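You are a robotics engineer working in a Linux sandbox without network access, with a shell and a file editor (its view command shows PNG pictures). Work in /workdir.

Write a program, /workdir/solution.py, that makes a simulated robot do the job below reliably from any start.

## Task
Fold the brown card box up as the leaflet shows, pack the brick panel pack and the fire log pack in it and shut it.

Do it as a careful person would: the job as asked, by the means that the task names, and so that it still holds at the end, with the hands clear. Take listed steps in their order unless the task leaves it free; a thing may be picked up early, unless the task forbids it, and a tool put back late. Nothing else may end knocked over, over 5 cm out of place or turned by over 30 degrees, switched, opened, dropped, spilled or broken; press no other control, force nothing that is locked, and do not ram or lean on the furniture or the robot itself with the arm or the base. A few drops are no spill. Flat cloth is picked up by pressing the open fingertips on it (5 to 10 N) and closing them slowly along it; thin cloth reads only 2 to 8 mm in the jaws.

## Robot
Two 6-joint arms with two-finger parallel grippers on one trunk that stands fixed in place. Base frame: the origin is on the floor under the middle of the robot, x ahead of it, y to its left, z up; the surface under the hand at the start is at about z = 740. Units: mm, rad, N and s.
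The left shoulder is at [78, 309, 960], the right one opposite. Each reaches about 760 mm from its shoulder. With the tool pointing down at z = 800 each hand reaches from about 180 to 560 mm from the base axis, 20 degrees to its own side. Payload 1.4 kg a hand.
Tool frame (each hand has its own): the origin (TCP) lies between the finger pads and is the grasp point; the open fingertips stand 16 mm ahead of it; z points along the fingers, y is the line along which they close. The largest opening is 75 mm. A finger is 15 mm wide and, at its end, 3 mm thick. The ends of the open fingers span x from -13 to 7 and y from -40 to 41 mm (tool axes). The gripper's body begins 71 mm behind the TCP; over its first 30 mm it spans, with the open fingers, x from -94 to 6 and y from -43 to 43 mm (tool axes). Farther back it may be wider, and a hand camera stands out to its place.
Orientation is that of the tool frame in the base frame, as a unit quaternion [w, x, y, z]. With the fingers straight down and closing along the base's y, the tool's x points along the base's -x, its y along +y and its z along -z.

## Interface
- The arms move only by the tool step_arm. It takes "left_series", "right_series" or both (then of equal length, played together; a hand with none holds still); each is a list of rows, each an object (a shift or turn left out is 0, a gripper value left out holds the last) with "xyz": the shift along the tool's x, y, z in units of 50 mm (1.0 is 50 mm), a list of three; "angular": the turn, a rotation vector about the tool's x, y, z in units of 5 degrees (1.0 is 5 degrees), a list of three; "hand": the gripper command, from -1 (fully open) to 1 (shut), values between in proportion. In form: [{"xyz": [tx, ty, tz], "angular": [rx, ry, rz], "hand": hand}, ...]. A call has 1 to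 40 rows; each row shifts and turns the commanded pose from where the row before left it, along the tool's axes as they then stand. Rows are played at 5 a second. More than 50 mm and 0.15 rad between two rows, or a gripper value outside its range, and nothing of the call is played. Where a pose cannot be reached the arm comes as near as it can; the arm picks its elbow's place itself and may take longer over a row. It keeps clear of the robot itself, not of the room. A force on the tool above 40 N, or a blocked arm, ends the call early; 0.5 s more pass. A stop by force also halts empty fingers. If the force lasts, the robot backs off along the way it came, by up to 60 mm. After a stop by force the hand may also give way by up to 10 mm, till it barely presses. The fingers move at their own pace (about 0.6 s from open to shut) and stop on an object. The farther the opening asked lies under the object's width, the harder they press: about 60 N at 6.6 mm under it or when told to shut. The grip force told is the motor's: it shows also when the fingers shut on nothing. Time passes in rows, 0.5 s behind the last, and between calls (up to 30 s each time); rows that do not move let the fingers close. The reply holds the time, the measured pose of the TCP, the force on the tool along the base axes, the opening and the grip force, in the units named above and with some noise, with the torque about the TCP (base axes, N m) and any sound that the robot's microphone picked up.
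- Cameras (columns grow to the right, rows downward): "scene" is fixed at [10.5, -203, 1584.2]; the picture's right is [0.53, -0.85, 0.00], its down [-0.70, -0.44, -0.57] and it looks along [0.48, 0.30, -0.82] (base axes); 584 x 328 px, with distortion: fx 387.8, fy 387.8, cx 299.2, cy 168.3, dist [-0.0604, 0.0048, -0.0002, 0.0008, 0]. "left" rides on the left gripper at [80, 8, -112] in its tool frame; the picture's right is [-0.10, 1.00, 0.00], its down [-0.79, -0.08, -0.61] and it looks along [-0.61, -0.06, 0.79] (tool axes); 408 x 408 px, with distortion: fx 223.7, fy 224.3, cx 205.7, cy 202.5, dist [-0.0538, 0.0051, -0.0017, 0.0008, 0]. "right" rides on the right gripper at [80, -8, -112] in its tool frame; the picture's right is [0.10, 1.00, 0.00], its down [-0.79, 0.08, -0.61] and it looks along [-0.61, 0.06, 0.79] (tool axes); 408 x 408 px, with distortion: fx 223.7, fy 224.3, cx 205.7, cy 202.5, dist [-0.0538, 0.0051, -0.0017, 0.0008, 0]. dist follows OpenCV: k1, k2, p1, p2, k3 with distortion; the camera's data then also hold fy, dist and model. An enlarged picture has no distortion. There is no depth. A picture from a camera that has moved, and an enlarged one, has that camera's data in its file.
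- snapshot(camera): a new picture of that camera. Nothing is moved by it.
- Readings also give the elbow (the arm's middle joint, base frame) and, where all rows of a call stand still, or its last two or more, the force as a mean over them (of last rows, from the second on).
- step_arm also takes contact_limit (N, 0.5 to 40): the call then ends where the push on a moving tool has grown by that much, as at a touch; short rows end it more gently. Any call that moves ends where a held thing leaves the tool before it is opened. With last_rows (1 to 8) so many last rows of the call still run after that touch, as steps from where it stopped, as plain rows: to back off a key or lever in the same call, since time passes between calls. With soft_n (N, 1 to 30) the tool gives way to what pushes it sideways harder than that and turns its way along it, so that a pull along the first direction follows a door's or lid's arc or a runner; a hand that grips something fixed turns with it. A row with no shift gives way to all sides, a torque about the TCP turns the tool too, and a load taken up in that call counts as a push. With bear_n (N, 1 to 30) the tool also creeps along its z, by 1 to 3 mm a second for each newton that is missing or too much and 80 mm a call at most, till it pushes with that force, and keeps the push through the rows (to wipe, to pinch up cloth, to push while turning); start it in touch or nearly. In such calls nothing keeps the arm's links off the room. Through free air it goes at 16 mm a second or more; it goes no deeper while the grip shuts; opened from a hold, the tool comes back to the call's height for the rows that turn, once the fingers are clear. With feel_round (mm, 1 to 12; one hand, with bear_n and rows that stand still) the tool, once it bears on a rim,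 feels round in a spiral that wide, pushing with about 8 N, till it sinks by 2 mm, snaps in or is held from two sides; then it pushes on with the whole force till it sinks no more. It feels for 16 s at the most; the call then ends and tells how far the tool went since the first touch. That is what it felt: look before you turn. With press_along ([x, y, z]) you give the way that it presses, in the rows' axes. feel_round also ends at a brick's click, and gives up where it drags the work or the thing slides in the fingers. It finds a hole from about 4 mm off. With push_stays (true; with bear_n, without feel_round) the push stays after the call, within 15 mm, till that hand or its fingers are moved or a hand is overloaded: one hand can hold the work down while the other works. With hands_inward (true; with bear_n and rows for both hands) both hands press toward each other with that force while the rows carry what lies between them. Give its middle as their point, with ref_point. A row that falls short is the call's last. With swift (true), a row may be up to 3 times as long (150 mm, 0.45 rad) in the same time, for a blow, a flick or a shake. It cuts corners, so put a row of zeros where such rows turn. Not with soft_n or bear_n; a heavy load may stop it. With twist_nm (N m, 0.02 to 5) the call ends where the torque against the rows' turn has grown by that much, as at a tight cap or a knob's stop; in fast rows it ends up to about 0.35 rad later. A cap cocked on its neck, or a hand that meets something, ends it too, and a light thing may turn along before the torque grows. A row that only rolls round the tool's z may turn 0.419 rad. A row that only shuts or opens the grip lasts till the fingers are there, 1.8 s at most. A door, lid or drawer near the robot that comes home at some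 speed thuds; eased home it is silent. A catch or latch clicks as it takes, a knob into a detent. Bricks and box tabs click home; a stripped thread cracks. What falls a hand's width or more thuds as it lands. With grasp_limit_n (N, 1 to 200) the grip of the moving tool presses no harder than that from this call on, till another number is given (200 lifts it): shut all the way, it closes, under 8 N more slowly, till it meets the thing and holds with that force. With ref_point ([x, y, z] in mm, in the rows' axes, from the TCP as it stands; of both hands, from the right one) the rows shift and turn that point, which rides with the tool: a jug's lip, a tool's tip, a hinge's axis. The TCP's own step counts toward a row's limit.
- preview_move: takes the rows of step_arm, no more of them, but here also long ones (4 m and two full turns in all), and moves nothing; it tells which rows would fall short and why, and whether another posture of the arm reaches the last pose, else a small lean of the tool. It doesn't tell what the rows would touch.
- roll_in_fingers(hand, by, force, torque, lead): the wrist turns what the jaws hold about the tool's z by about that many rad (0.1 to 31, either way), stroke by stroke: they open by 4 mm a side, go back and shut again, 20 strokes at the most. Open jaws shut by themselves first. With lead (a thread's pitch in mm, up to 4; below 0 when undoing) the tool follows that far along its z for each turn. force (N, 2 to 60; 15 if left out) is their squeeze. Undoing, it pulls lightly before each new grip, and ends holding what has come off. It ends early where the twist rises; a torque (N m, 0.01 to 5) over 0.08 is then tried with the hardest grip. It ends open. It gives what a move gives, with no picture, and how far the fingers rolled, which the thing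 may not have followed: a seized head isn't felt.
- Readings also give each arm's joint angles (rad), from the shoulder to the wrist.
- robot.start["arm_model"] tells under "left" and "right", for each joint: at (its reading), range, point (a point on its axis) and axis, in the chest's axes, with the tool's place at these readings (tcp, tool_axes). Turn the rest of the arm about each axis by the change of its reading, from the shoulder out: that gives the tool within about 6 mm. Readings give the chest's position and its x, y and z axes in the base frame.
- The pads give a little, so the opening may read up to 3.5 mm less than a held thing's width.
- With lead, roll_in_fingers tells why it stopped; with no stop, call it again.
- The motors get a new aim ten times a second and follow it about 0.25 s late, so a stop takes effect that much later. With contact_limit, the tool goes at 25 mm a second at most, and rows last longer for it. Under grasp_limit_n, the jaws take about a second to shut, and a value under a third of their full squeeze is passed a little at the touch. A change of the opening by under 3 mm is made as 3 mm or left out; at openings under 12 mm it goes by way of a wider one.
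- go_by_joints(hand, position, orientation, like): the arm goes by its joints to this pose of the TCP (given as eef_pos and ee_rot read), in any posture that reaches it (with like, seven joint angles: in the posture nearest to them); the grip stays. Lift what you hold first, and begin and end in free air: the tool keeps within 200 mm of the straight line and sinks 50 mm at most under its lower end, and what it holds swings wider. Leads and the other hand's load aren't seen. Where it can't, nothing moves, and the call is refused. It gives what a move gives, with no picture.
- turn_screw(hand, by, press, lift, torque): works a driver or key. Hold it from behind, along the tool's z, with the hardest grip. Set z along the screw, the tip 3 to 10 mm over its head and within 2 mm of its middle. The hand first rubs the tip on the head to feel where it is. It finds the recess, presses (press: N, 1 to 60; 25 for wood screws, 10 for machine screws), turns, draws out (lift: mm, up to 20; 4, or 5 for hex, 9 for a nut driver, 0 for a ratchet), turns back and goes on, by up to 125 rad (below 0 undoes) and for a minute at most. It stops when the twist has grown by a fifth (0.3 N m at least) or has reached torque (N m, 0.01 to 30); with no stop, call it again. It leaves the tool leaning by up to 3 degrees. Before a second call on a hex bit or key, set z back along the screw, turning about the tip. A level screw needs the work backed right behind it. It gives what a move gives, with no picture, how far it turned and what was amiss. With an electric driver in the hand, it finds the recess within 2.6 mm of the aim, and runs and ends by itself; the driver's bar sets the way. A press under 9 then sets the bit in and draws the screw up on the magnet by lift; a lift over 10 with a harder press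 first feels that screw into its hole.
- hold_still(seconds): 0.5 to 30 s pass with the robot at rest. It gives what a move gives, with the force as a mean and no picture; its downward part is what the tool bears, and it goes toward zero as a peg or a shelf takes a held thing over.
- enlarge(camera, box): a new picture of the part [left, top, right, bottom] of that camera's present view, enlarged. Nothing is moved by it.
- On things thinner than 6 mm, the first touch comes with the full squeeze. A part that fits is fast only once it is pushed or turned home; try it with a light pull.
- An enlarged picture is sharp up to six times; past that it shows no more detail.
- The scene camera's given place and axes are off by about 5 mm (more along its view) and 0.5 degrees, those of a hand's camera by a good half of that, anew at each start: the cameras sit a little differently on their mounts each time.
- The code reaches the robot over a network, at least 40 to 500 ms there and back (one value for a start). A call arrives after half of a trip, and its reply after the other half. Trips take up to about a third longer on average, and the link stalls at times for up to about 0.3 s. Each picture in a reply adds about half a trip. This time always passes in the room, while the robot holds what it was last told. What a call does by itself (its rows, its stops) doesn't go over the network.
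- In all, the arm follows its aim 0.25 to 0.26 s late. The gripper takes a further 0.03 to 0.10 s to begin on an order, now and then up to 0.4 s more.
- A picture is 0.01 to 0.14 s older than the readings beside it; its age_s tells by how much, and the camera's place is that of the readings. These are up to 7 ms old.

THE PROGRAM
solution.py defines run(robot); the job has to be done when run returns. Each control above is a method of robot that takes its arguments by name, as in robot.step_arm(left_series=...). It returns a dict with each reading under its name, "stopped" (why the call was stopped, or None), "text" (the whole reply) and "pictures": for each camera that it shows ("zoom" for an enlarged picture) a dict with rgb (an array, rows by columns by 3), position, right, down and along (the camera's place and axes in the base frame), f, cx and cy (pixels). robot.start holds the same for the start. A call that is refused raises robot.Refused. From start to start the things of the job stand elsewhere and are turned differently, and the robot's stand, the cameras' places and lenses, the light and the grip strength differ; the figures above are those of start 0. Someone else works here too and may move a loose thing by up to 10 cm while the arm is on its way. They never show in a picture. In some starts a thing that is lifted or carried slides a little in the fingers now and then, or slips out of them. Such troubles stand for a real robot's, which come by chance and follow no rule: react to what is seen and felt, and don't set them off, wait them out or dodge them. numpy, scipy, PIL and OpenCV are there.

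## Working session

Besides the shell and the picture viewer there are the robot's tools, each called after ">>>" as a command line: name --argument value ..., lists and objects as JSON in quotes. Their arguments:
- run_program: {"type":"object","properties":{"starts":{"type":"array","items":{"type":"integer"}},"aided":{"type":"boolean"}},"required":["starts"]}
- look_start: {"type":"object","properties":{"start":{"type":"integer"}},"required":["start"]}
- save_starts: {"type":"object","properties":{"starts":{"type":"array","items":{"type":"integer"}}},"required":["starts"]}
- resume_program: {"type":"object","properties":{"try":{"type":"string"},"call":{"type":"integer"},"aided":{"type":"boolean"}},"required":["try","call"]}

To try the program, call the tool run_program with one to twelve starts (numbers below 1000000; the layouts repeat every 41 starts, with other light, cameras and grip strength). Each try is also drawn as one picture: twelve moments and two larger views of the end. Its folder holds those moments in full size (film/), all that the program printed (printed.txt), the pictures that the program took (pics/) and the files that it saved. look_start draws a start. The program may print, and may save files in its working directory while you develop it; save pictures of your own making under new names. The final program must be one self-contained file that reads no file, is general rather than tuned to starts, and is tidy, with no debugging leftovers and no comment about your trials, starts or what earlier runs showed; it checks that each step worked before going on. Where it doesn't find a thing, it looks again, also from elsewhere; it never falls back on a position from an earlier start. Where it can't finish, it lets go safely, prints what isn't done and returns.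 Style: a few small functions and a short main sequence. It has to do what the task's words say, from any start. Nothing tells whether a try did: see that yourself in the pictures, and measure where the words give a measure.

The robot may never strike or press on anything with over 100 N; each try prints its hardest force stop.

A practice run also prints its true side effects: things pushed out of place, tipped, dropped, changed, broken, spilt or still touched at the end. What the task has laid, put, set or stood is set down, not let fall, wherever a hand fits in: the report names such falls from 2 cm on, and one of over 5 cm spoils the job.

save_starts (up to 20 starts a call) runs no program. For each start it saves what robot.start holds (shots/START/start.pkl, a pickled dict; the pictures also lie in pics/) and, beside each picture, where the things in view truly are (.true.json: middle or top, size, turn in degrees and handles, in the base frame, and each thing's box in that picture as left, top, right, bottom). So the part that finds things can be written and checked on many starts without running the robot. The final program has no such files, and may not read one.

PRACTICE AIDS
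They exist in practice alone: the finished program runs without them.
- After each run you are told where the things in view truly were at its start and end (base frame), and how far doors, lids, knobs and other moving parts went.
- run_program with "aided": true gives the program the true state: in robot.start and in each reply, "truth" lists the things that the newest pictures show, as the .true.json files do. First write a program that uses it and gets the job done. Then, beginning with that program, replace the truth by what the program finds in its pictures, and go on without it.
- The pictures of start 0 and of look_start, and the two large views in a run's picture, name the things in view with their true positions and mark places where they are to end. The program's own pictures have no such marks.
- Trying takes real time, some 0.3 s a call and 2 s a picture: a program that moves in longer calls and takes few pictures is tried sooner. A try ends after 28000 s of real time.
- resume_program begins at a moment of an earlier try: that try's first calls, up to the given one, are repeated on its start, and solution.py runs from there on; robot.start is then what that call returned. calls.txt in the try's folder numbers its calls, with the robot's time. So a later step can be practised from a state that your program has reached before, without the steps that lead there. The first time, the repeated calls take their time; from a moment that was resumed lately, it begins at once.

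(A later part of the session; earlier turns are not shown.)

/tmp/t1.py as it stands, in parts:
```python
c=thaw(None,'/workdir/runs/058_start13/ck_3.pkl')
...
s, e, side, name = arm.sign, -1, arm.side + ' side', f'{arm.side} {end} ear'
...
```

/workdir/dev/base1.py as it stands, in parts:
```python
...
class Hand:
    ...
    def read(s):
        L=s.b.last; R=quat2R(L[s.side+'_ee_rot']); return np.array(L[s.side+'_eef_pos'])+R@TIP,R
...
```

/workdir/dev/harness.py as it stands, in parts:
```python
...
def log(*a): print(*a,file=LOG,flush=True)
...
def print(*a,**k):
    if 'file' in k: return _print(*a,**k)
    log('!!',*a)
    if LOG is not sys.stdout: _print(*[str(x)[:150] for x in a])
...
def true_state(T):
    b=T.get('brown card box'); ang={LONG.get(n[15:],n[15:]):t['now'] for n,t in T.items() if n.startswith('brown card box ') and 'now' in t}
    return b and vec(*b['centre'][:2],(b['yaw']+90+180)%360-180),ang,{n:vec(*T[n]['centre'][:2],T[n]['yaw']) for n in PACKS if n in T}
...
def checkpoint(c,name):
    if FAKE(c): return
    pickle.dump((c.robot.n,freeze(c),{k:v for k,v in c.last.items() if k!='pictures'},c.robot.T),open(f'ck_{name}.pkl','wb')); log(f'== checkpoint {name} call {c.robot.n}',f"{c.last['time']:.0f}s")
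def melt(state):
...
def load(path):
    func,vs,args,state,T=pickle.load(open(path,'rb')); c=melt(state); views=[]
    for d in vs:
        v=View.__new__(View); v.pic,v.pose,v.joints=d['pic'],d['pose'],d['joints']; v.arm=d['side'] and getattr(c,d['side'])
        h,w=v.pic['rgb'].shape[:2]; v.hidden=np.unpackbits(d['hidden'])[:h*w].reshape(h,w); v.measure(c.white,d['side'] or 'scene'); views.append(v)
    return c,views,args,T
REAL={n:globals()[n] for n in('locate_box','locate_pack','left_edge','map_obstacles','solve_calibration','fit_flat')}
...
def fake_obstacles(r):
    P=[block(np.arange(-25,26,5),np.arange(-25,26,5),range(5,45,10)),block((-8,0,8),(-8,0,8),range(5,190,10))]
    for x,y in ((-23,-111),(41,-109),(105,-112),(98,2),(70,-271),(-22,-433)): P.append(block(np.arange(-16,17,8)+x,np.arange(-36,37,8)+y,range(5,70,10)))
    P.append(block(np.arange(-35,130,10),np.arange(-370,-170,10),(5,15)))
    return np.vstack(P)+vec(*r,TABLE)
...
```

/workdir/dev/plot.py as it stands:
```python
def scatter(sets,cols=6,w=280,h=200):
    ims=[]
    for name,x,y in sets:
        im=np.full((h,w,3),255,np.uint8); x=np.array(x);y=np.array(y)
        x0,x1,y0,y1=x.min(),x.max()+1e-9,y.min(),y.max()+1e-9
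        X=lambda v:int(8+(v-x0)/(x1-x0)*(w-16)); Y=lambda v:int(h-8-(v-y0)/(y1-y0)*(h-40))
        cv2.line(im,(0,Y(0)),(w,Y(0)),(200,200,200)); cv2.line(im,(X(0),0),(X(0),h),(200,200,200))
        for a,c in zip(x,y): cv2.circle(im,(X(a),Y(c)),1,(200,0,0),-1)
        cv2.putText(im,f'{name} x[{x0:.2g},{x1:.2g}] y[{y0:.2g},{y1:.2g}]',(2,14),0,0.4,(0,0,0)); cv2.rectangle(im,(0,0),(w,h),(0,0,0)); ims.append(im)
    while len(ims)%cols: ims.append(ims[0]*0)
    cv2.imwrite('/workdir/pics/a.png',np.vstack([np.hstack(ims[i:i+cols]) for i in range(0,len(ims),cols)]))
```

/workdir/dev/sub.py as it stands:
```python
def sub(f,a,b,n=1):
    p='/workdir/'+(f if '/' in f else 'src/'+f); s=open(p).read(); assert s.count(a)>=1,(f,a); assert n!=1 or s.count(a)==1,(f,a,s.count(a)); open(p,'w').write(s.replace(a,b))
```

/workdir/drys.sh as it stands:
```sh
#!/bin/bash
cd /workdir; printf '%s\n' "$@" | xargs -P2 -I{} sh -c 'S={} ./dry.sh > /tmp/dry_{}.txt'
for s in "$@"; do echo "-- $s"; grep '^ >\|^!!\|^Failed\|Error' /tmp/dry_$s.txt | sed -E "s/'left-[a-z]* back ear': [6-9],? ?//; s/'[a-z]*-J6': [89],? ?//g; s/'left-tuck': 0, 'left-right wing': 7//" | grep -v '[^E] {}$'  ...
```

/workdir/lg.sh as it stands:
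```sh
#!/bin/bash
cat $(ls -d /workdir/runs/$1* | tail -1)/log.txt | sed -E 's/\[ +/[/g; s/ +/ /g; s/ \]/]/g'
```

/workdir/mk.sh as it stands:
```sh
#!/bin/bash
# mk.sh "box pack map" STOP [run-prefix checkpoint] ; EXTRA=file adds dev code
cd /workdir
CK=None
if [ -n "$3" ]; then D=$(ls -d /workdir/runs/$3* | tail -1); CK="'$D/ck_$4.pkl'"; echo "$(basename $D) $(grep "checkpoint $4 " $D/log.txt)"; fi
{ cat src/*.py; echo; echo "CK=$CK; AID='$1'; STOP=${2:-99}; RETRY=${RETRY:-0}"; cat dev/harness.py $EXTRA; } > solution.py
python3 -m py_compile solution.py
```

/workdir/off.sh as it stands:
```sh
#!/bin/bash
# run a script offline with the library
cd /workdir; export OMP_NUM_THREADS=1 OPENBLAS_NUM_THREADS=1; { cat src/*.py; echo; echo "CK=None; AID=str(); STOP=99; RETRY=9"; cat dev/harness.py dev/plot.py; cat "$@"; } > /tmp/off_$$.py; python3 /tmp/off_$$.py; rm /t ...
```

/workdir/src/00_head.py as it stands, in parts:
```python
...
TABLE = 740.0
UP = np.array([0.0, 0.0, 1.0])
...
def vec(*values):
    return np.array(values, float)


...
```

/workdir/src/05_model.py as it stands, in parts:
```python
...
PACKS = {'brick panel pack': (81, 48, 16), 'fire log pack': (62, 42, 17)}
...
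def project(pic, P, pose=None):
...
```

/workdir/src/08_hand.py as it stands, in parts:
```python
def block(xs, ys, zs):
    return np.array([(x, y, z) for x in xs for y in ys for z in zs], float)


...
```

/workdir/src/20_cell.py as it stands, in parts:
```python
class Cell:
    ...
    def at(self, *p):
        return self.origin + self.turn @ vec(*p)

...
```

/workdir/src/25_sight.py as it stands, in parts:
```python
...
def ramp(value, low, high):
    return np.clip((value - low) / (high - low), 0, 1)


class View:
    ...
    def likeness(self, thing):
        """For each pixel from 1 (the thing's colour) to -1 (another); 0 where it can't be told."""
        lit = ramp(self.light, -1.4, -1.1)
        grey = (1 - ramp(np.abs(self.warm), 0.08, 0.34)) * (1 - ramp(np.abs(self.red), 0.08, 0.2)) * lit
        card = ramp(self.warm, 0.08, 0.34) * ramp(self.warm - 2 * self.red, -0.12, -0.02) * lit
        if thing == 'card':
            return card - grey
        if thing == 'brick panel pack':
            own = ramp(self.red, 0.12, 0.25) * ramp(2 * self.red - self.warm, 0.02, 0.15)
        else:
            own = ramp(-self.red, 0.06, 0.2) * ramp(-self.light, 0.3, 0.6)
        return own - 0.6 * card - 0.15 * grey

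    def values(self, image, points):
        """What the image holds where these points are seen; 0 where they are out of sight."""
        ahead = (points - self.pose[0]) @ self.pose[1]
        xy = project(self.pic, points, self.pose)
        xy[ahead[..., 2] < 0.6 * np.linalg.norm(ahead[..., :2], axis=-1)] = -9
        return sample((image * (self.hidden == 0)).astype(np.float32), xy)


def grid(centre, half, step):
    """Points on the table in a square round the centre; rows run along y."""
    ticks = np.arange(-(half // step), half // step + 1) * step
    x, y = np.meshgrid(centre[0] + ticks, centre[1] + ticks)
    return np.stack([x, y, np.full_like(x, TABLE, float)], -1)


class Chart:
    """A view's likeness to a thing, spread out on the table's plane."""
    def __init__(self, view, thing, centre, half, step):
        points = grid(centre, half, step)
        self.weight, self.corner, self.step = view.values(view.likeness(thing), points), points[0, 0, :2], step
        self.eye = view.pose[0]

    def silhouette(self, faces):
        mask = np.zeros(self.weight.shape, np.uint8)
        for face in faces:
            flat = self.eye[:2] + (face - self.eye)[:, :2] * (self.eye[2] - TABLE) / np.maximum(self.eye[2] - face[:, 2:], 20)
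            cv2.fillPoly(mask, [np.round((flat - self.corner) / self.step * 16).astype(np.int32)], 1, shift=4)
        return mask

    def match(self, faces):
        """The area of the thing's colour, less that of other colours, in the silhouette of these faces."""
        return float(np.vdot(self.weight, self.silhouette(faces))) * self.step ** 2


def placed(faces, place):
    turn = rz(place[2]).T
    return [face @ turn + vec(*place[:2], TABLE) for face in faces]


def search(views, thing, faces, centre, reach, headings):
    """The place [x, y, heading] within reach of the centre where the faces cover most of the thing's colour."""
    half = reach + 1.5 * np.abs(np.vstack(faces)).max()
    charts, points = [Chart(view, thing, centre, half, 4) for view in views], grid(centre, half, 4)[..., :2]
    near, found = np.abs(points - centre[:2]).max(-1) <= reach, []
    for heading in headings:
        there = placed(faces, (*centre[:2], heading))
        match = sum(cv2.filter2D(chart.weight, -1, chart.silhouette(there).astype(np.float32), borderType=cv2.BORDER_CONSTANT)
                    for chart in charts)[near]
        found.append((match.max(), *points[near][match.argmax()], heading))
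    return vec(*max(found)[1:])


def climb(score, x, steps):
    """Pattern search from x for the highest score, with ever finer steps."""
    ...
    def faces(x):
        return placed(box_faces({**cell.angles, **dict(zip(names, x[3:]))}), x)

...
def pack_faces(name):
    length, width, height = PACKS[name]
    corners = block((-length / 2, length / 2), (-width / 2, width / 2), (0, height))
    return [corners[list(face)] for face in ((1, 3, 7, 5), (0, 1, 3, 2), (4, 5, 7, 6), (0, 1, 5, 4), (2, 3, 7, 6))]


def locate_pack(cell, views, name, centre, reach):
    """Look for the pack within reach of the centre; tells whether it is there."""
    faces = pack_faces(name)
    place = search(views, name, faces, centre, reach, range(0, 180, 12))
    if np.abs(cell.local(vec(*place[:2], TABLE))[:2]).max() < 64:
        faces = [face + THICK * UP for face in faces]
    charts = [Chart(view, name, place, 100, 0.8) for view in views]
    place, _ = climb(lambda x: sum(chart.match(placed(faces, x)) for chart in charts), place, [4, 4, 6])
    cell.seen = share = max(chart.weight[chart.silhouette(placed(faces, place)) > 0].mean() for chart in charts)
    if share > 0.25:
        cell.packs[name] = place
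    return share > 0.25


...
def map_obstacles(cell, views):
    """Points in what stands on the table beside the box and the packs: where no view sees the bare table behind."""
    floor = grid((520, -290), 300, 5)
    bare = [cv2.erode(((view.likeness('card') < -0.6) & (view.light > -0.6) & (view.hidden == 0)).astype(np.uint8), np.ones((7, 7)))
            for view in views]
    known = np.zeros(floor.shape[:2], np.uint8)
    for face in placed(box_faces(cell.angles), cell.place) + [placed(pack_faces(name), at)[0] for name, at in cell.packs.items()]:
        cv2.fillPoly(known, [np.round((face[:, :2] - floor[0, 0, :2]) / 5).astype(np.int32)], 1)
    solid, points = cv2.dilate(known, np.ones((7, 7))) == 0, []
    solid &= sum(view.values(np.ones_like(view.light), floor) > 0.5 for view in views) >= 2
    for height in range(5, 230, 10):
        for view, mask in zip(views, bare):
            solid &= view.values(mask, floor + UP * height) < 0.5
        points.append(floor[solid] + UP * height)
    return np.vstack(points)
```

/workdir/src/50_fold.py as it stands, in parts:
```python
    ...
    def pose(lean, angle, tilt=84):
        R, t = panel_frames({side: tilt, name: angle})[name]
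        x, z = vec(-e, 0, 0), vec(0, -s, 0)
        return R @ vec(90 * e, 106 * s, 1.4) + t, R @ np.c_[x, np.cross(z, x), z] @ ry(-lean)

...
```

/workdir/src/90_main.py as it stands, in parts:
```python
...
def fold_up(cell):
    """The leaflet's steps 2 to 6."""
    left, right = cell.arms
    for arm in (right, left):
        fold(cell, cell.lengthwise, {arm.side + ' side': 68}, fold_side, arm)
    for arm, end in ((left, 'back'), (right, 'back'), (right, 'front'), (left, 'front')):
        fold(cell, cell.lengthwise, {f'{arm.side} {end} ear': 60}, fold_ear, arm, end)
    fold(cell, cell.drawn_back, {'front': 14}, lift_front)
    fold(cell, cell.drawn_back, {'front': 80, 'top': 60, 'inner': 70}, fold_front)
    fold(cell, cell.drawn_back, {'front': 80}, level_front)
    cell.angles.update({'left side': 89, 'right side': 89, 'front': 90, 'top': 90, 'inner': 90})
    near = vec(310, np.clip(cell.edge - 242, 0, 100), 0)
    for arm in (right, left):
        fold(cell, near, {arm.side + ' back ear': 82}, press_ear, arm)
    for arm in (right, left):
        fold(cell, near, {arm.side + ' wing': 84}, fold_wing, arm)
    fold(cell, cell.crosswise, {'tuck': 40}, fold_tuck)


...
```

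View /workdir/pics/a.png

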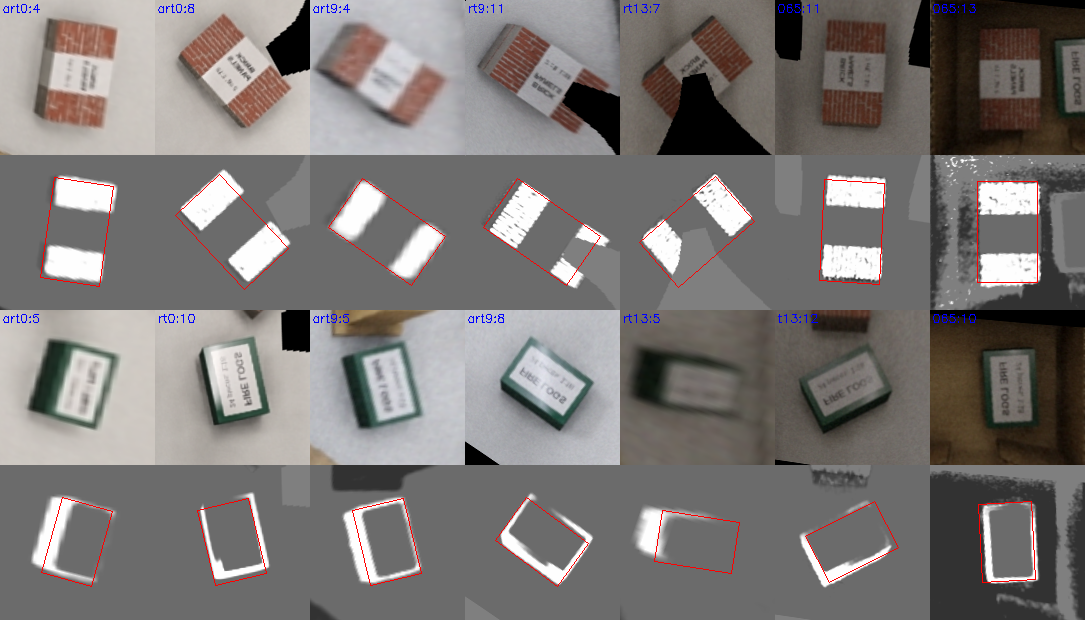

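```bash
cd /workdir; cat > /tmp/ed.py <<'E'
exec(open('dev/sub.py').read())
sub('25_sight.py','''        """For each pixel from 1 (the thing's colour) to -1 (another); 0 where it can't be told."""
        lit = ramp(self.light, -1.4, -1.1)
        grey = (1 - ramp(np.abs(self.warm), 0.08, 0.34)) * (1 - ramp(np.abs(self.red), 0.08, 0.2)) * lit
        card = ramp(self.warm, 0.08, 0.34) * ramp(self.warm - 2 * self.red, -0.12, -0.02) * lit
        if thing == 'card':
            return card - grey
        if thing == 'brick panel pack':
            own = ramp(self.red, 0.12, 0.25) * ramp(2 * self.red - self.warm, 0.02, 0.15)
        else:
            own = ramp(-self.red, 0.06, 0.2) * ramp(-self.light, 0.3, 0.6)
        return own - 0.6 * card - 0.15 * grey
''','''        """For each pixel, up to 1 where it has the thing's colour; for card, down to -1 where it is grey."""
        if thing == 'brick panel pack':
            return ramp(self.red, 0.12, 0.25) * ramp(2 * self.red - self.warm, 0.04, 0.17)
        if thing == 'fire log pack':
            return ramp(-self.red, 0.03, 0.13) * ramp(-self.light, 0.2, 0.5)
        grey = (1 - ramp(np.abs(self.warm), 0.08, 0.34)) * (1 - ramp(np.abs(self.red), 0.08, 0.2))
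        card = ramp(self.warm, 0.08, 0.34) * ramp(self.warm - 2 * self.red, -0.12, -0.02)
        return (card - grey) * ramp(self.light, -1.4, -1.1)
''')
sub('25_sight.py','''        self.eye = view.pose[0]

    def silhouette(self, faces):
        mask = np.zeros(self.weight.shape, np.uint8)
        for face in faces:
''','''        self.eye, self.labelled = view.pose[0], thing in PACKS

    def silhouette(self, faces):
        """1 where the faces are seen; a pack's last face is its white label, and counts -1."""
        mask = np.zeros(self.weight.shape, np.float32)
        for face in faces:
            value = -1 if self.labelled and face is faces[-1] else 1
''')
sub('25_sight.py','''.astype(np.int32)], 1, shift=4)''','''.astype(np.int32)], value, shift=4)''')
sub('25_sight.py','''chart.silhouette(there).astype(np.float32), borderType''','''chart.silhouette(there), borderType''')
sub('25_sight.py','''    length, width, height = PACKS[name]
    corners = block((-length / 2, length / 2), (-width / 2, width / 2), (0, height))
    return [corners[list(face)] for face in ((1, 3, 7, 5), (0, 1, 3, 2), (4, 5, 7, 6), (0, 1, 5, 4), (2, 3, 7, 6))]
''','''    """Its top, its sides if they are coloured, and its label."""
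    corners = block((-0.5, 0.5), (-0.5, 0.5), (0, 1)) * PACKS[name]
    top, *sides = (corners[list(face)] for face in ((1, 3, 7, 5), (0, 1, 3, 2), (4, 5, 7, 6), (0, 1, 5, 4), (2, 3, 7, 6)))
    return [top, top * [0.42, 1, 1]] if name == 'brick panel pack' else [top, *sides, top * [0.85, 0.78, 1]]
''')
sub('25_sight.py','''    cell.seen = share = max(chart.weight[chart.silhouette(placed(faces, place)) > 0].mean() for chart in charts)
    if share > 0.25:
        cell.packs[name] = place
    return share > 0.25
''','''    there = placed(faces, place)
    cell.seen = share = max(chart.match(there) / np.sum(chart.silhouette(there) > 0) / chart.step ** 2 for chart in charts)
    if share > 0.3:
        cell.packs[name] = place
    return share > 0.3
''')
E
python3 /tmp/ed.py; cat > dev/v3.py <<'E'
import glob
for f in sorted(glob.glob(os.environ.get('G','/workdir/runs/*/v*_pack.pkl'))):
    c,views,(name,centre,reach),T=load(f); t=true_state(T)[2].get(name)
    if t is None: continue
    c.packs.pop(name,None); r=REAL['locate_pack'](c,views,name,centre,reach); p=c.packs.get(name); s=c.seen
    if os.environ.get('NEG',1):
        for v in views:
            o=project(v.pic,np.vstack(placed(pack_faces('fire log pack' ),t))*1.0,v.pose); Q=block((-50,50),(-34,34),(0,20))
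            if ((placed([Q],t)[0]-v.pose[0])@v.pose[1])[:,2].min()>10: cv2.fillConvexPoly(v.hidden,cv2.convexHull(project(v.pic,placed([Q],t)[0],v.pose).clip(-999,999).astype(np.int32)),1)
        REAL['locate_pack'](c,views,name,centre,max(reach,150))
    log(f[14:26],f[-12:-9],name[:4],len(views),f'{s:.2f} neg {c.seen:.2f}',None if p is None else np.r_[p[:2]-t[:2],(p[2]-t[2]+90)%180-90])
E
time ./off.sh dev/v3.py | sed -E 's/\[ +/[/g; s/ +/ /g'
```

```text
058_start0/v 004 bric 4 0.84 neg 0.32 [1.5 -3. 1. ]
058_start0/v 005 fire 4 0.69 neg 0.00 [4. -2. -1.]
058_start0/v 007 bric 1 0.76 neg 0.00 [0.5 -0.5 1. ]
058_start0/v 008 bric 1 0.85 neg 0.00 [4. -5.5 -0.5]
058_start0/v 009 fire 1 0.76 neg 0.00 [3. -2. 3.5]
058_start0/v 010 fire 1 0.61 neg 0.00 [2. -6. -0.5]
058_start13/ 004 bric 4 0.78 neg 0.30 [0. -1.5 0.5]
058_start13/ 005 fire 4 0.58 neg 0.00 [5. 1. 1.5]
058_start13/ 007 bric 1 0.71 neg 0.00 [-2. -3.5 2. ]
058_start13/ 008 bric 1 0.82 neg 0.00 [-4.5 -2.5 0. ]
058_start13/ 009 fire 1 0.74 neg 0.00 [1. -2.5 -1.5]
058_start13/ 010 fire 1 0.67 neg 0.00 [0.8 -4.1 0.5]
058_start13/ 011 fire 1 0.61 neg 0.00 [-4. -2. 2.]
058_start13/ 012 fire 1 0.62 neg 0.00 [-5.5 -3. 0. ]
058_start9/v 004 bric 4 0.75 neg 0.31 [2. 0. 0.2]
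058_start9/v 005 fire 4 0.69 neg 0.00 [3.5 -1.5 -1. ]
058_start9/v 007 fire 1 0.80 neg 0.00 [5. -3. 2.]
058_start9/v 008 fire 1 0.77 neg 0.00 [3.5 -5.5 1.5]
058_start9/v 009 fire 1 0.67 neg 0.00 [5.5 -5. -3. ]
058_start9/v 010 fire 1 0.79 neg 0.00 [4.5 -5.5 -0.2]
058_start9/v 011 bric 1 0.68 neg 0.00 [6. 3. -1.2]
058_start9/v 012 bric 1 0.84 neg 0.02 [4.5 -1. 0.5]
064_start13/ 009 fire 1 0.81 neg 0.00 [3. -3. 2.2]
064_start13/ 011 fire 1 0.21 neg 0.01 None
064_start13/ 012 bric 1 0.81 neg 0.00 [1. -6. 0.]
064_start13/ 014 bric 1 0.84 neg 0.02 [1. 0. 0.8]
065_start13/ 008 fire 1 0.27 neg 0.00 None
065_start13/ 010 fire 1 0.62 neg 0.02 [3. 0.5 -1.5]
065_start13/ 011 bric 1 0.83 neg 0.00 [1. -5. 0.]
065_start13/ 013 bric 1 0.83 neg 0.02 [2. 1. 0.]
real	0m4.663s
user	0m4.446s
sys	0m0.106s
```

```bash
cd /workdir; cat > /tmp/ed.py <<'E'
exec(open('dev/sub.py').read())
sub('25_sight.py','def search(views, thing, faces, centre, reach, headings):','def search(views, thing, faces, centre, reach, headings, step=4):')
sub('25_sight.py','[Chart(view, thing, centre, half, 4) for view in views], grid(centre, half, 4)[..., :2]','[Chart(view, thing, centre, half, step) for view in views], grid(centre, half, step)[..., :2]')
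sub('25_sight.py','''    place = search(views, name, faces, centre, reach, range(0, 180, 12))
''','''    place = search(views, name, faces, centre, reach, range(0, 180, 10), step=3)
''')
sub('25_sight.py','''    charts = [Chart(view, name, place, 100, 0.8) for view in views]
    place, _ = climb(lambda x: sum(chart.match(placed(faces, x)) for chart in charts), place, [4, 4, 6])
''','''    place = search(views, name, faces, place, 24, range(0, 180, 4), step=1.5)
    charts = [Chart(view, name, place, 100, 0.8) for view in views]
    place, _ = climb(lambda x: sum(chart.match(placed(faces, x)) for chart in charts), place, [2, 2, 3])
''')
sub('25_sight.py','''share > 0.3:''','''share > 0.42:''')
sub('25_sight.py','''return share > 0.3''','''return share > 0.42''')
E
python3 /tmp/ed.py; time ./off.sh dev/v3.py | sed -E 's/\[ +/[/g; s/ +/ /g' | awk '{printf "%s; ", substr($0,5)} END{print ""}' | sed 's/start//g'
```

```text
0/v 004 bric 4 0.83 neg 0.32 [1.2 -3.5 1.2]; 0/v 005 fire 4 0.70 neg 0.00 [4.5 -1.5 2.9]; 0/v 007 bric 1 0.76 neg 0.00 [0. -1. 1.2]; 0/v 008 bric 1 0.88 neg 0.00 [2.5 -5.5 1. ]; 0/v 009 fire 1 0.76 neg 0.00 [3. -1.5 1. ]; 0/v 010 fire 1 0.63 neg 0.00 [2.5 -6.5 0.5]; 13/ 004 bric 4 0.78 neg 0.30 [-1. -2.2 0.2]; 13/ 005 fire 4 0.58 neg 0.01 [5. 1. -1.]; 13/ 007 bric 1 0.70 neg 0.00 [-1.5 -3.8 4. ]; 13/ 008 bric 1 0.81 neg 0.01 [-4.5 -2.5 1.2]; 13/ 009 fire 1 0.74 neg 0.00 [1. -2.5 0.5]; 13/ 010 fire 1 0.67 neg 0.00 [0.3 -4.6 0. ]; 13/ 011 fire 1 0.64 neg 0.00 [-5. -1.5 -3. ]; 13/ 012 fire 1 0.62 neg 0.00 [-5.5 -2.5 2. ]; 9/v 004 bric 4 0.73 neg 0.33 [3. -1.2 0. ]; 9/v 005 fire 4 0.64 neg 0.01 [4.2 -1. -3. ]; 9/v 007 fire 1 0.81 neg 0.00 [5.5 -2.2 1.1]; 9/v 008 fire 1 0.77 neg 0.01 [3.8 -6. 1. ]; 9/v 009 fire 1 0.70 neg 0.00 [5.8 -4.8 -1. ]; 9/v 010 fire 1 0.79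 neg 0.00 [4. -5.5 0. ]; 9/v 011 bric 1 0.68 neg 0.00 [6. 2.5 0. ]; 9/v 012 bric 1 0.84 neg 0.03 [4.2 -1.5 0. ]; 13/ 009 fire 1 0.81 neg 0.00 [3.2 -3. -1. ]; 13/ 011 fire 1 0.65 neg 0.02 [2. 1.5 -2. ]; 13/ 012 bric 1 0.82 neg 0.00 [1.5 -5.5 1.5]; 13/ 014 bric 1 0.83 neg 0.02 [1.5 1. 0.5]; 13/ 008 fire 1 0.79 neg 0.00 [3. -2. -1.9]; 13/ 010 fire 1 0.61 neg 0.03 [2. 0.5 -0.1]; 13/ 011 bric 1 0.82 neg 0.00 [1. -3.5 -1. ]; 13/ 013 bric 1 0.84 neg 0.02 [2. 1. -2.]; 
real	0m13.612s
user	0m13.367s
sys	0m0.083s
```

```bash
cd /workdir; cat > dev/v4.py <<'E'
import glob
ims=[]
for f in sorted(glob.glob(os.environ.get('G','/workdir/runs/058*/v*_map.pkl'))):
    c,views,_,T=load(f); c.packs.update(true_state(T)[2]); O=REAL['map_obstacles'](c,views); r=vec(*T['brass tie rod']['centre'][:2])
    H=np.zeros((125,125)); ij=np.round((O[:,:2]-[220,-590])/5).astype(int); np.maximum.at(H,(ij[:,0],ij[:,1]),O[:,2]-TABLE)
    im=cv2.applyColorMap((H/230*255).astype(np.uint8),cv2.COLORMAP_JET); im[H==0]=255; im=cv2.resize(im,None,fx=3,fy=3,interpolation=0)
    F=fake_obstacles(r); ij=np.round((F[:,:2]-[220,-590])/5*3).astype(int)+1; ij=ij[(ij>=0).all(1)&(ij<375).all(1)]; im[ij[:,0],ij[:,1]]=0
    ims.append(im[::-1,::-1]); tall=O[(O[:,2]>TABLE+110)]; log(f,r,len(O),tall[:,0].min(),tall[:,2].max(), 'rod top seen', O[np.linalg.norm(O[:,:2]-r,axis=1)<15][:,2].max(initial=0)-TABLE)
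while len(ims)%3: ims.append(ims[0]*0)
cv2.imwrite('/workdir/pics/a.png',np.vstack([np.hstack(ims[i:i+3]) for i in range(0,len(ims),3)]))
E
./off.sh dev/v4.py
```

```text
/workdir/runs/058_start0/v006_map.pkl [ 555. -309.] 16068 535.0 965.0 rod top seen 195.0
/workdir/runs/058_start13/v006_map.pkl [ 555. -158.] 27334 520.0 965.0 rod top seen 195.0
/workdir/runs/058_start9/v006_map.pkl [ 455. -208.] 19640 435.0 955.0 rod top seen 195.0
```

View /workdir/pics/a.png

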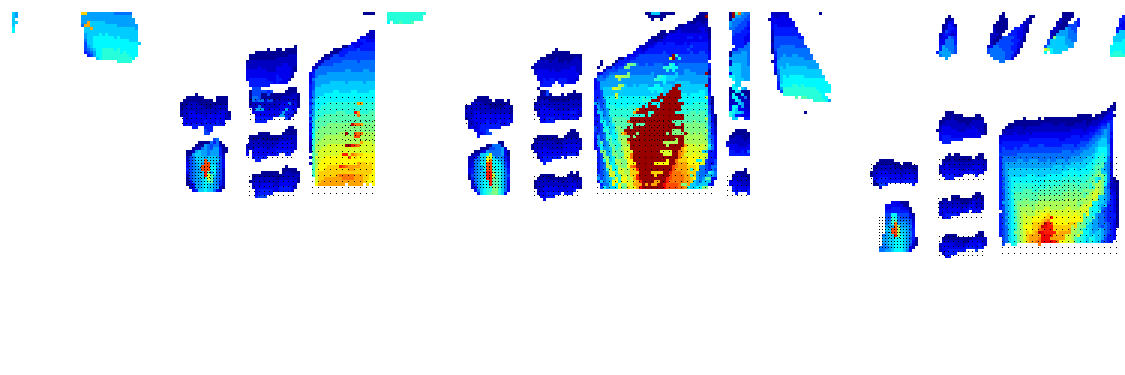

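```bash
cd /workdir; cat > /tmp/ed.py <<'E'
exec(open('dev/sub.py').read())
sub('25_sight.py','''            solid &= view.values(mask, floor + UP * height) < 0.5
''','''            solid &= view.values(mask, floor + UP * (height if height > 70 else 10)) < 0.5
''')
sub('25_sight.py','''where no view sees the bare table behind."""''','''where no view sees the bare table behind.
    Thin parts don't show, so everything is taken to be 70 mm high at least."""''')
sub('90_main.py',"' side': 68}","' side': 60}")
sub('90_main.py'," ear': 60}"," ear': 50}")
sub('90_main.py',"' back ear': 82}","' back ear': 80}")
sub('90_main.py',"' wing': 84}","' wing': 72}")
E
python3 /tmp/ed.py; ./off.sh dev/v4.py; ./mk.sh "box pack map" 99; time ./drys.sh 1 2 17; RETRY=12 ./mk.sh "" 99
```

```text
/workdir/runs/058_start0/v006_map.pkl [ 555. -309.] 22361 520.0 965.0 rod top seen 195.0
/workdir/runs/058_start13/v006_map.pkl [ 555. -158.] 35913 520.0 965.0 rod top seen 195.0
/workdir/runs/058_start9/v006_map.pkl [ 455. -208.] 27674 435.0 965.0 rod top seen 195.0
-- 1
 > lift front {'left-right back ear': 9}
 > roll_front {'left-right back ear': 9}
 > lock_front {'hands': 24} (array([330. , -27.2, 763.1]), ['run', 'travel', 'post', 'away', 'lock_front'])
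 > press_ear left {'right-right back ear': 9}
 > lift right wing {'right-right back ear': 9}
 > DONE {}
-- 2
 > press_ear left {'right-right back ear': 9}
 > lift right wing {'right-right back ear': 9}
 > DONE {}
-- 17
 > press_ear left {'right-right back ear': 9}
 > lift right wing {'right-right back ear': 9}
 > DONE {}
real	2m38.794s
user	4m0.561s
sys	0m0.582s
```

>>> run_program --starts '[1,2,17]' --aided true

```text
start 1: the program ran to its end; ended at 1484 s after 792 calls; force stops 0; side effects: none; picture: runs/066_start1/film.png
truly, at the start (base frame, mm): brown card box middle [319.0, 97.0, 741.0], turned -76.0 degrees; brick panel pack middle [478.0, -90.0, 748.0], turned 90.0 degrees; brown card box inside top [321.0, 98.0, 743.0], turned -76.0 degrees; fire log pack middle [566.0, -95.0, 748.0], turned 38.0 degrees; brown card box left side middle [295.0, 197.0, 741.0], turned to -0.0 degrees (shut 90.0, open 0.0); brown card box left back ear middle [381.0, 218.0, 741.0], turned to 0.0 degrees (shut 90.0, open 0.0); brown card box back wall middle [406.0, 119.0, 741.0], turned to -0.0 degrees (shut 90.0, open 0.0); brown card box left front ear middle [207.0, 175.0, 741.0], turned to -0.0 degrees (shut 90.0, open 0.0); brown card box left lid wing middle [469.0, 228.0, 741.0], turned to 0.0 degrees (shut 90.0, open 0.0); stair tread middle [434.0, -642.0, 773.0], turned -94.0 degrees; brown card box lid middle [488.0, 139.0, 741.0], turned to -0.0 degrees (shut 90.0, open 0.0); brown card box front wall middle [232.0, 76.0, 741.0], turned to -0.0 degrees (shut 90.0, open 0.0); stair tread middle [433.0, -320.0, 773.0], turned 96.0 degrees; stair floor board middle [525.0, -480.0, 771.0], turned -90.0 degrees; stair tread middle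 [500.0, -638.0, 773.0], turned -85.0 degrees; brown card box wall top middle [204.0, 69.0, 741.0], turned to -0.0 degrees (shut 90.0, open 0.0)
truly, at the end (base frame, mm): brown card box middle [344.0, 62.0, 742.0], turned 1.0 degrees; brick panel pack middle [327.0, -387.0, 748.0], turned 48.0 degrees; brown card box inside top [344.0, 63.0, 743.0], turned 1.0 degrees; fire log pack middle [294.0, -280.0, 748.0], turned 19.0 degrees; brown card box left back ear middle [290.0, 128.0, 772.0], turned to 78.3 degrees (shut 90.0, open 0.0); brass tie rod middle [457.0, -208.0, 836.0], turned 90.0 degrees; brown card box inner wall middle [345.0, -43.0, 812.0], turned to 27.5 degrees (shut 90.0, open 0.0); brown card box lid middle [342.0, 236.0, 741.0], turned to 0.0 degrees (shut 90.0, open 0.0); brown card box right back ear middle [400.0, 129.0, 774.0], turned to 77.2 degrees (shut 90.0, open 0.0); brown card box left lid wing middle [251.0, 238.0, 742.0], turned to 0.6 degrees (shut 90.0, open 0.0); brown card box back wall middle [343.0, 152.0, 742.0], turned to -0.0 degrees (shut 90.0, open 0.0); brown card box lid flap middle [341.0, 316.0, 742.0], turned to 1.1 degrees (shut 90.0, open 0.0); brown card box wall top middle [345.0, -36.0, 784.0], turned to -0.7 degrees (shut 90.0, open 0.0); brown card box left side middle [263.0, 61.0, 767.0], turned to 79.9 degrees (shut 90.0, open 0.0); brown card box right lid wing middle [433.0, 240.0, 742.0], turned to 0.4 degrees (shut 90.0, open 0.0); brown card box left front ear middle [292.0, 0.0, 772.0], turned to 88.7 degrees (shut 90.0, open 0.0)
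truly, parts that move: brown card box left side turns from 90 (shut) to 0 (open) degrees: -0 at the start, -0 to 135.5 on the way, 79.9 at the end; brown card box left back ear turns from 90 (shut) to 0 (open) degrees: 0 at the start, -2.1 to 135.5 on the way, 78.3 at the end; brown card box back wall turns from 90 (shut) to 0 (open) degrees: -0 at the start, -1.8 to 2.6 on the way, -0 at the end; brown card box left front ear turns from 90 (shut) to 0 (open) degrees: -0 at the start, -2.2 to 149.7 on the way, 88.7 at the end; brown card box left lid wing turns from 90 (shut) to 0 (open) degrees: 0 at the start, 0 to 0.6 on the way, 0.6 at the end; brown card box lid turns from 90 (shut) to 0 (open) degrees: -0 at the start, -0.9 to 2.1 on the way, 0 at the end; brown card box front wall turns from 90 (shut) to 0 (open) degrees: -0 at the start, -0 to 93 on the way, 51.7 at the end; brown card box wall top turns from 90 (shut) to 0 (open) degrees: -0 at the start, -26.2 to 72.7 on the way, -0.7 at the end

start 2: the program ran to its end; ended at 2011 s after 990 calls; force stops 0; side effects: none; picture: runs/066_start2/film.png
truly, at the start (base frame, mm): brown card box middle [410.0, 29.0, 741.0], turned -57.0 degrees; brick panel pack middle [583.0, -103.0, 748.0], turned -12.0 degrees; brown card box inside top [411.0, 30.0, 743.0], turned -57.0 degrees; fire log pack middle [537.0, -213.0, 748.0], turned -56.0 degrees; brown card box left side middle [354.0, 114.0, 741.0], turned to -0.0 degrees (shut 90.0, open 0.0); brown card box left front ear middle [279.0, 65.0, 741.0], turned to -0.0 degrees (shut 90.0, open 0.0); brown card box left back ear middle [428.0, 163.0, 741.0], turned to 0.0 degrees (shut 90.0, open 0.0); brown card box front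 wall middle [335.0, -20.0, 741.0], turned to -0.0 degrees (shut 90.0, open 0.0); brown card box wall top middle [311.0, -36.0, 741.0], turned to -0.0 degrees (shut 90.0, open 0.0); brown card box back wall middle [485.0, 78.0, 741.0], turned to -0.0 degrees (shut 90.0, open 0.0); brown card box inner wall middle [287.0, -52.0, 741.0], turned to -0.0 degrees (shut 90.0, open 0.0); brown card box left lid wing middle [508.0, 202.0, 741.0], turned to 0.0 degrees (shut 90.0, open 0.0); brown card box right side middle [466.0, -56.0, 741.0], turned to -0.0 degrees (shut 90.0, open 0.0); brown card box lid middle [555.0, 125.0, 741.0], turned to -0.0 degrees (shut 90.0, open 0.0); brown card box right front ear middle [391.0, -106.0, 741.0], turned to -0.0 degrees (shut 90.0, open 0.0); stair tread middle [532.0, -470.0, 773.0], turned 96.0 degrees
truly, at the end (base frame, mm): brown card box wall top middle [374.0, -144.0, 793.0], turned to 89.9 degrees (shut 90.0, open 0.0); brown card box lid middle [376.0, -76.0, 791.0], turned to 94.2 degrees (shut 90.0, open 0.0); brown card box front wall middle [374.0, -147.0, 767.0], turned to 89.4 degrees (shut 90.0, open 0.0); brown card box inner wall middle [374.0, -140.0, 767.0], turned to 89.3 degrees (shut 90.0, open 0.0); brown card box lid flap middle [374.0, -136.0, 768.0], turned to 85.5 degrees (shut 90.0, open 0.0); brown card box left lid wing middle [304.0, -77.0, 772.0], turned to 91.1 degrees (shut 90.0, open 0.0); brown card box left side middle [299.0, -81.0, 767.0], turned to 89.6 degrees (shut 90.0, open 0.0); brown card box right side middle [452.0, -84.0, 767.0], turned to 89.7 degrees (shut 90.0, open 0.0); brown card box back wall middle [377.0, -18.0, 767.0], turned to 87.6 degrees (shut 90.0, open 0.0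); brass tie rod middle [555.0, -359.0, 836.0], turned 90.0 degrees
truly, parts that move: brown card box left side turns from 90 (shut) to 0 (open) degrees: -0 at the start, -0 to 137 on the way, 89.6 at the end; brown card box left front ear turns from 90 (shut) to 0 (open) degrees: -0 at the start, -5.1 to 150.7 on the way, 89.6 at the end; brown card box left back ear turns from 90 (shut) to 0 (open) degrees: 0 at the start, -5.1 to 159.1 on the way, 89.5 at the end; brown card box front wall turns from 90 (shut) to 0 (open) degrees: -0 at the start, -0 to 92.9 on the way, 89.4 at the end; brown card box wall top turns from 90 (shut) to 0 (open) degrees: -0 at the start, -0.8 to 90 on the way, 89.9 at the end; brown card box back wall turns from 90 (shut) to 0 (open) degrees: -0 at the start, -2.8 to 90.7 on the way, 87.6 at the end; brown card box inner wall turns from 90 (shut) to 0 (open) degrees: -0 at the start, -0.1 to 109.6 on the way, 89.3 at the end; brown card box left lid wing turns from 90 (shut) to 0 (open) degrees: 0 at the start, 0 to 154.6 on the way, 91.1 at the end
the left arm cannot reach [498.  17. 798.]

start 17: the program ran to its end; ended at 1913 s after 953 calls; force stops 0; side effects: none; picture: runs/066_start17/film.png
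truly, at the start (base frame, mm): brown card box middle [424.0, -33.0, 741.0], turned -100.0 degrees; brick panel pack middle [516.0, -281.0, 748.0], turned -49.0 degrees; brown card box inside top [425.0, -33.0, 743.0], turned -100.0 degrees; fire log pack middle [617.0, -241.0, 748.0], turned 31.0 degrees; brown card box left front ear middle [353.0, 83.0, 741.0], turned to -0.0 degrees (shut 90.0, open 0.0); stair tread middle [582.0, -470.0, 773.0], turned 96.0 degrees; brown card box left side middle [441.0, 67.0, 741.0], turned to -0.0 degrees (shut 90.0, open 0.0); brass tie rod middle [605.0, -359.0, 836.0], turned 90.0 degrees; stair tread middle [583.0, -793.0, 773.0], turned -94.0 degrees
truly, at the end (base frame, mm): brown card box middle [294.0, 10.0, 742.0], turned -89.0 degrees; brick panel pack middle [329.0, -533.0, 748.0], turned -92.0 degrees; brown card box inside top [296.0, 10.0, 743.0], turned -89.0 degrees; fire log pack middle [315.0, -429.0, 748.0], turned -1.0 degrees; brown card box right side middle [296.0, -67.0, 767.0], turned to 89.2 degrees (shut 90.0, open 0.0); brown card box wall top middle [233.0, 9.0, 793.0], turned to 89.6 degrees (shut 90.0, open 0.0); brown card box right back ear middle [354.0, -37.0, 767.0], turned to 94.8 degrees (shut 90.0, open 0.0); brown card box left side middle [292.0, 87.0, 767.0], turned to 89.2 degrees (shut 90.0, open 0.0); brown card box inner wall middle [237.0, 9.0, 767.0], turned to 89.6 degrees (shut 90.0, open 0.0); brown card box front wall middle [230.0, 9.0, 767.0], turned to 89.4 degrees (shut 90.0, open 0.0); brown card box left back ear middle [357.0, 60.0, 767.0], turned to 84.1 degrees (shut 90.0, open 0.0); brown card box back wall middle [384.0, 12.0, 742.0], turned to -0.1 degrees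 (shut 90.0, open 0.0); brown card box right lid wing middle [473.0, -77.0, 742.0], turned to 0.0 degrees (shut 90.0, open 0.0); brown card box left lid wing middle [469.0, 105.0, 742.0], turned to 0.2 degrees (shut 90.0, open 0.0); brown card box lid middle [468.0, 14.0, 742.0], turned to 0.0 degrees (shut 90.0, open 0.0); brass tie rod middle [605.0, -359.0, 836.0], turned 90.0 degrees
truly, parts that move: brown card box left front ear turns from 90 (shut) to 0 (open) degrees: -0 at the start, -1.2 to 150.6 on the way, 89.6 at the end; brown card box left side turns from 90 (shut) to 0 (open) degrees: -0 at the start, -0 to 134.8 on the way, 89.2 at the end; brown card box right front ear turns from 90 (shut) to 0 (open) degrees: -0 at the start, -2.8 to 150.1 on the way, 89.6 at the end; brown card box right side turns from 90 (shut) to 0 (open) degrees: -0 at the start, -0 to 135.9 on the way, 89.2 at the end; brown card box front wall turns from 90 (shut) to 0 (open) degrees: -0 at the start, -14.1 to 93.3 on the way, 89.4 at the end; brown card box wall top turns from 90 (shut) to 0 (open) degrees: -0 at the start, -0 to 90.6 on the way, 89.6 at the end; brown card box inner wall turns from 90 (shut) to 0 (open) degrees: -0 at the start, -0.3 to 108.5 on the way, 89.6 at the end; brown card box right back ear turns from 90 (shut) to 0 (open) degrees: 0 at the start, -2.8 to 159.3 on the way, 94.8 at the end
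a move was stopped: out of reach
```

```bash
cd /workdir; cat > lgs.sh <<'E'
#!/bin/bash
# lgs.sh run: compact log; only angles that changed since the last note
./lg.sh $1 | python3 -c "
import sys,re
last={}
for l in sys.stdin:
    l=l.rstrip()
    if l.startswith(' >') or l.startswith(' #'):
        d=dict(re.findall(r' (\w+)=(-?\d+)',l)); h=re.sub(r' \w+=-?\d+','',l)
        ch=[f'{k}={d.get(k,0)}' for k in sorted({*d,*last}) if abs(int(d.get(k,0))-int(last.get(k,0)))>2]
        for k in {*d,*last}:
            if abs(int(d.get(k,0))-int(last.get(k,0)))>2: last[k]=d.get(k,0)
        l=h[:230]+' '+' '.join(ch)
    l=l.replace('== checkpoint','ck').replace('. ',' ').replace('.]',']')
    print(l.strip(),end=' |\n' if l.startswith('ck') else '; ')
print()"
E
chmod +x lgs.sh; for s in 1 17 2; do echo "=== $s"; ./lgs.sh 066_start$s/; done 2>&1 | cut -c1-1500
```

```text
=== 1
cat: /workdir/runs/066_start1/v030_box.pkl/log.txt: Not a directory

=== 17
cat: /workdir/runs/066_start17/v033_box.pkl/log.txt: Not a directory

=== 2
cat: /workdir/runs/066_start2/v045_box.pkl/log.txt: Not a directory
```

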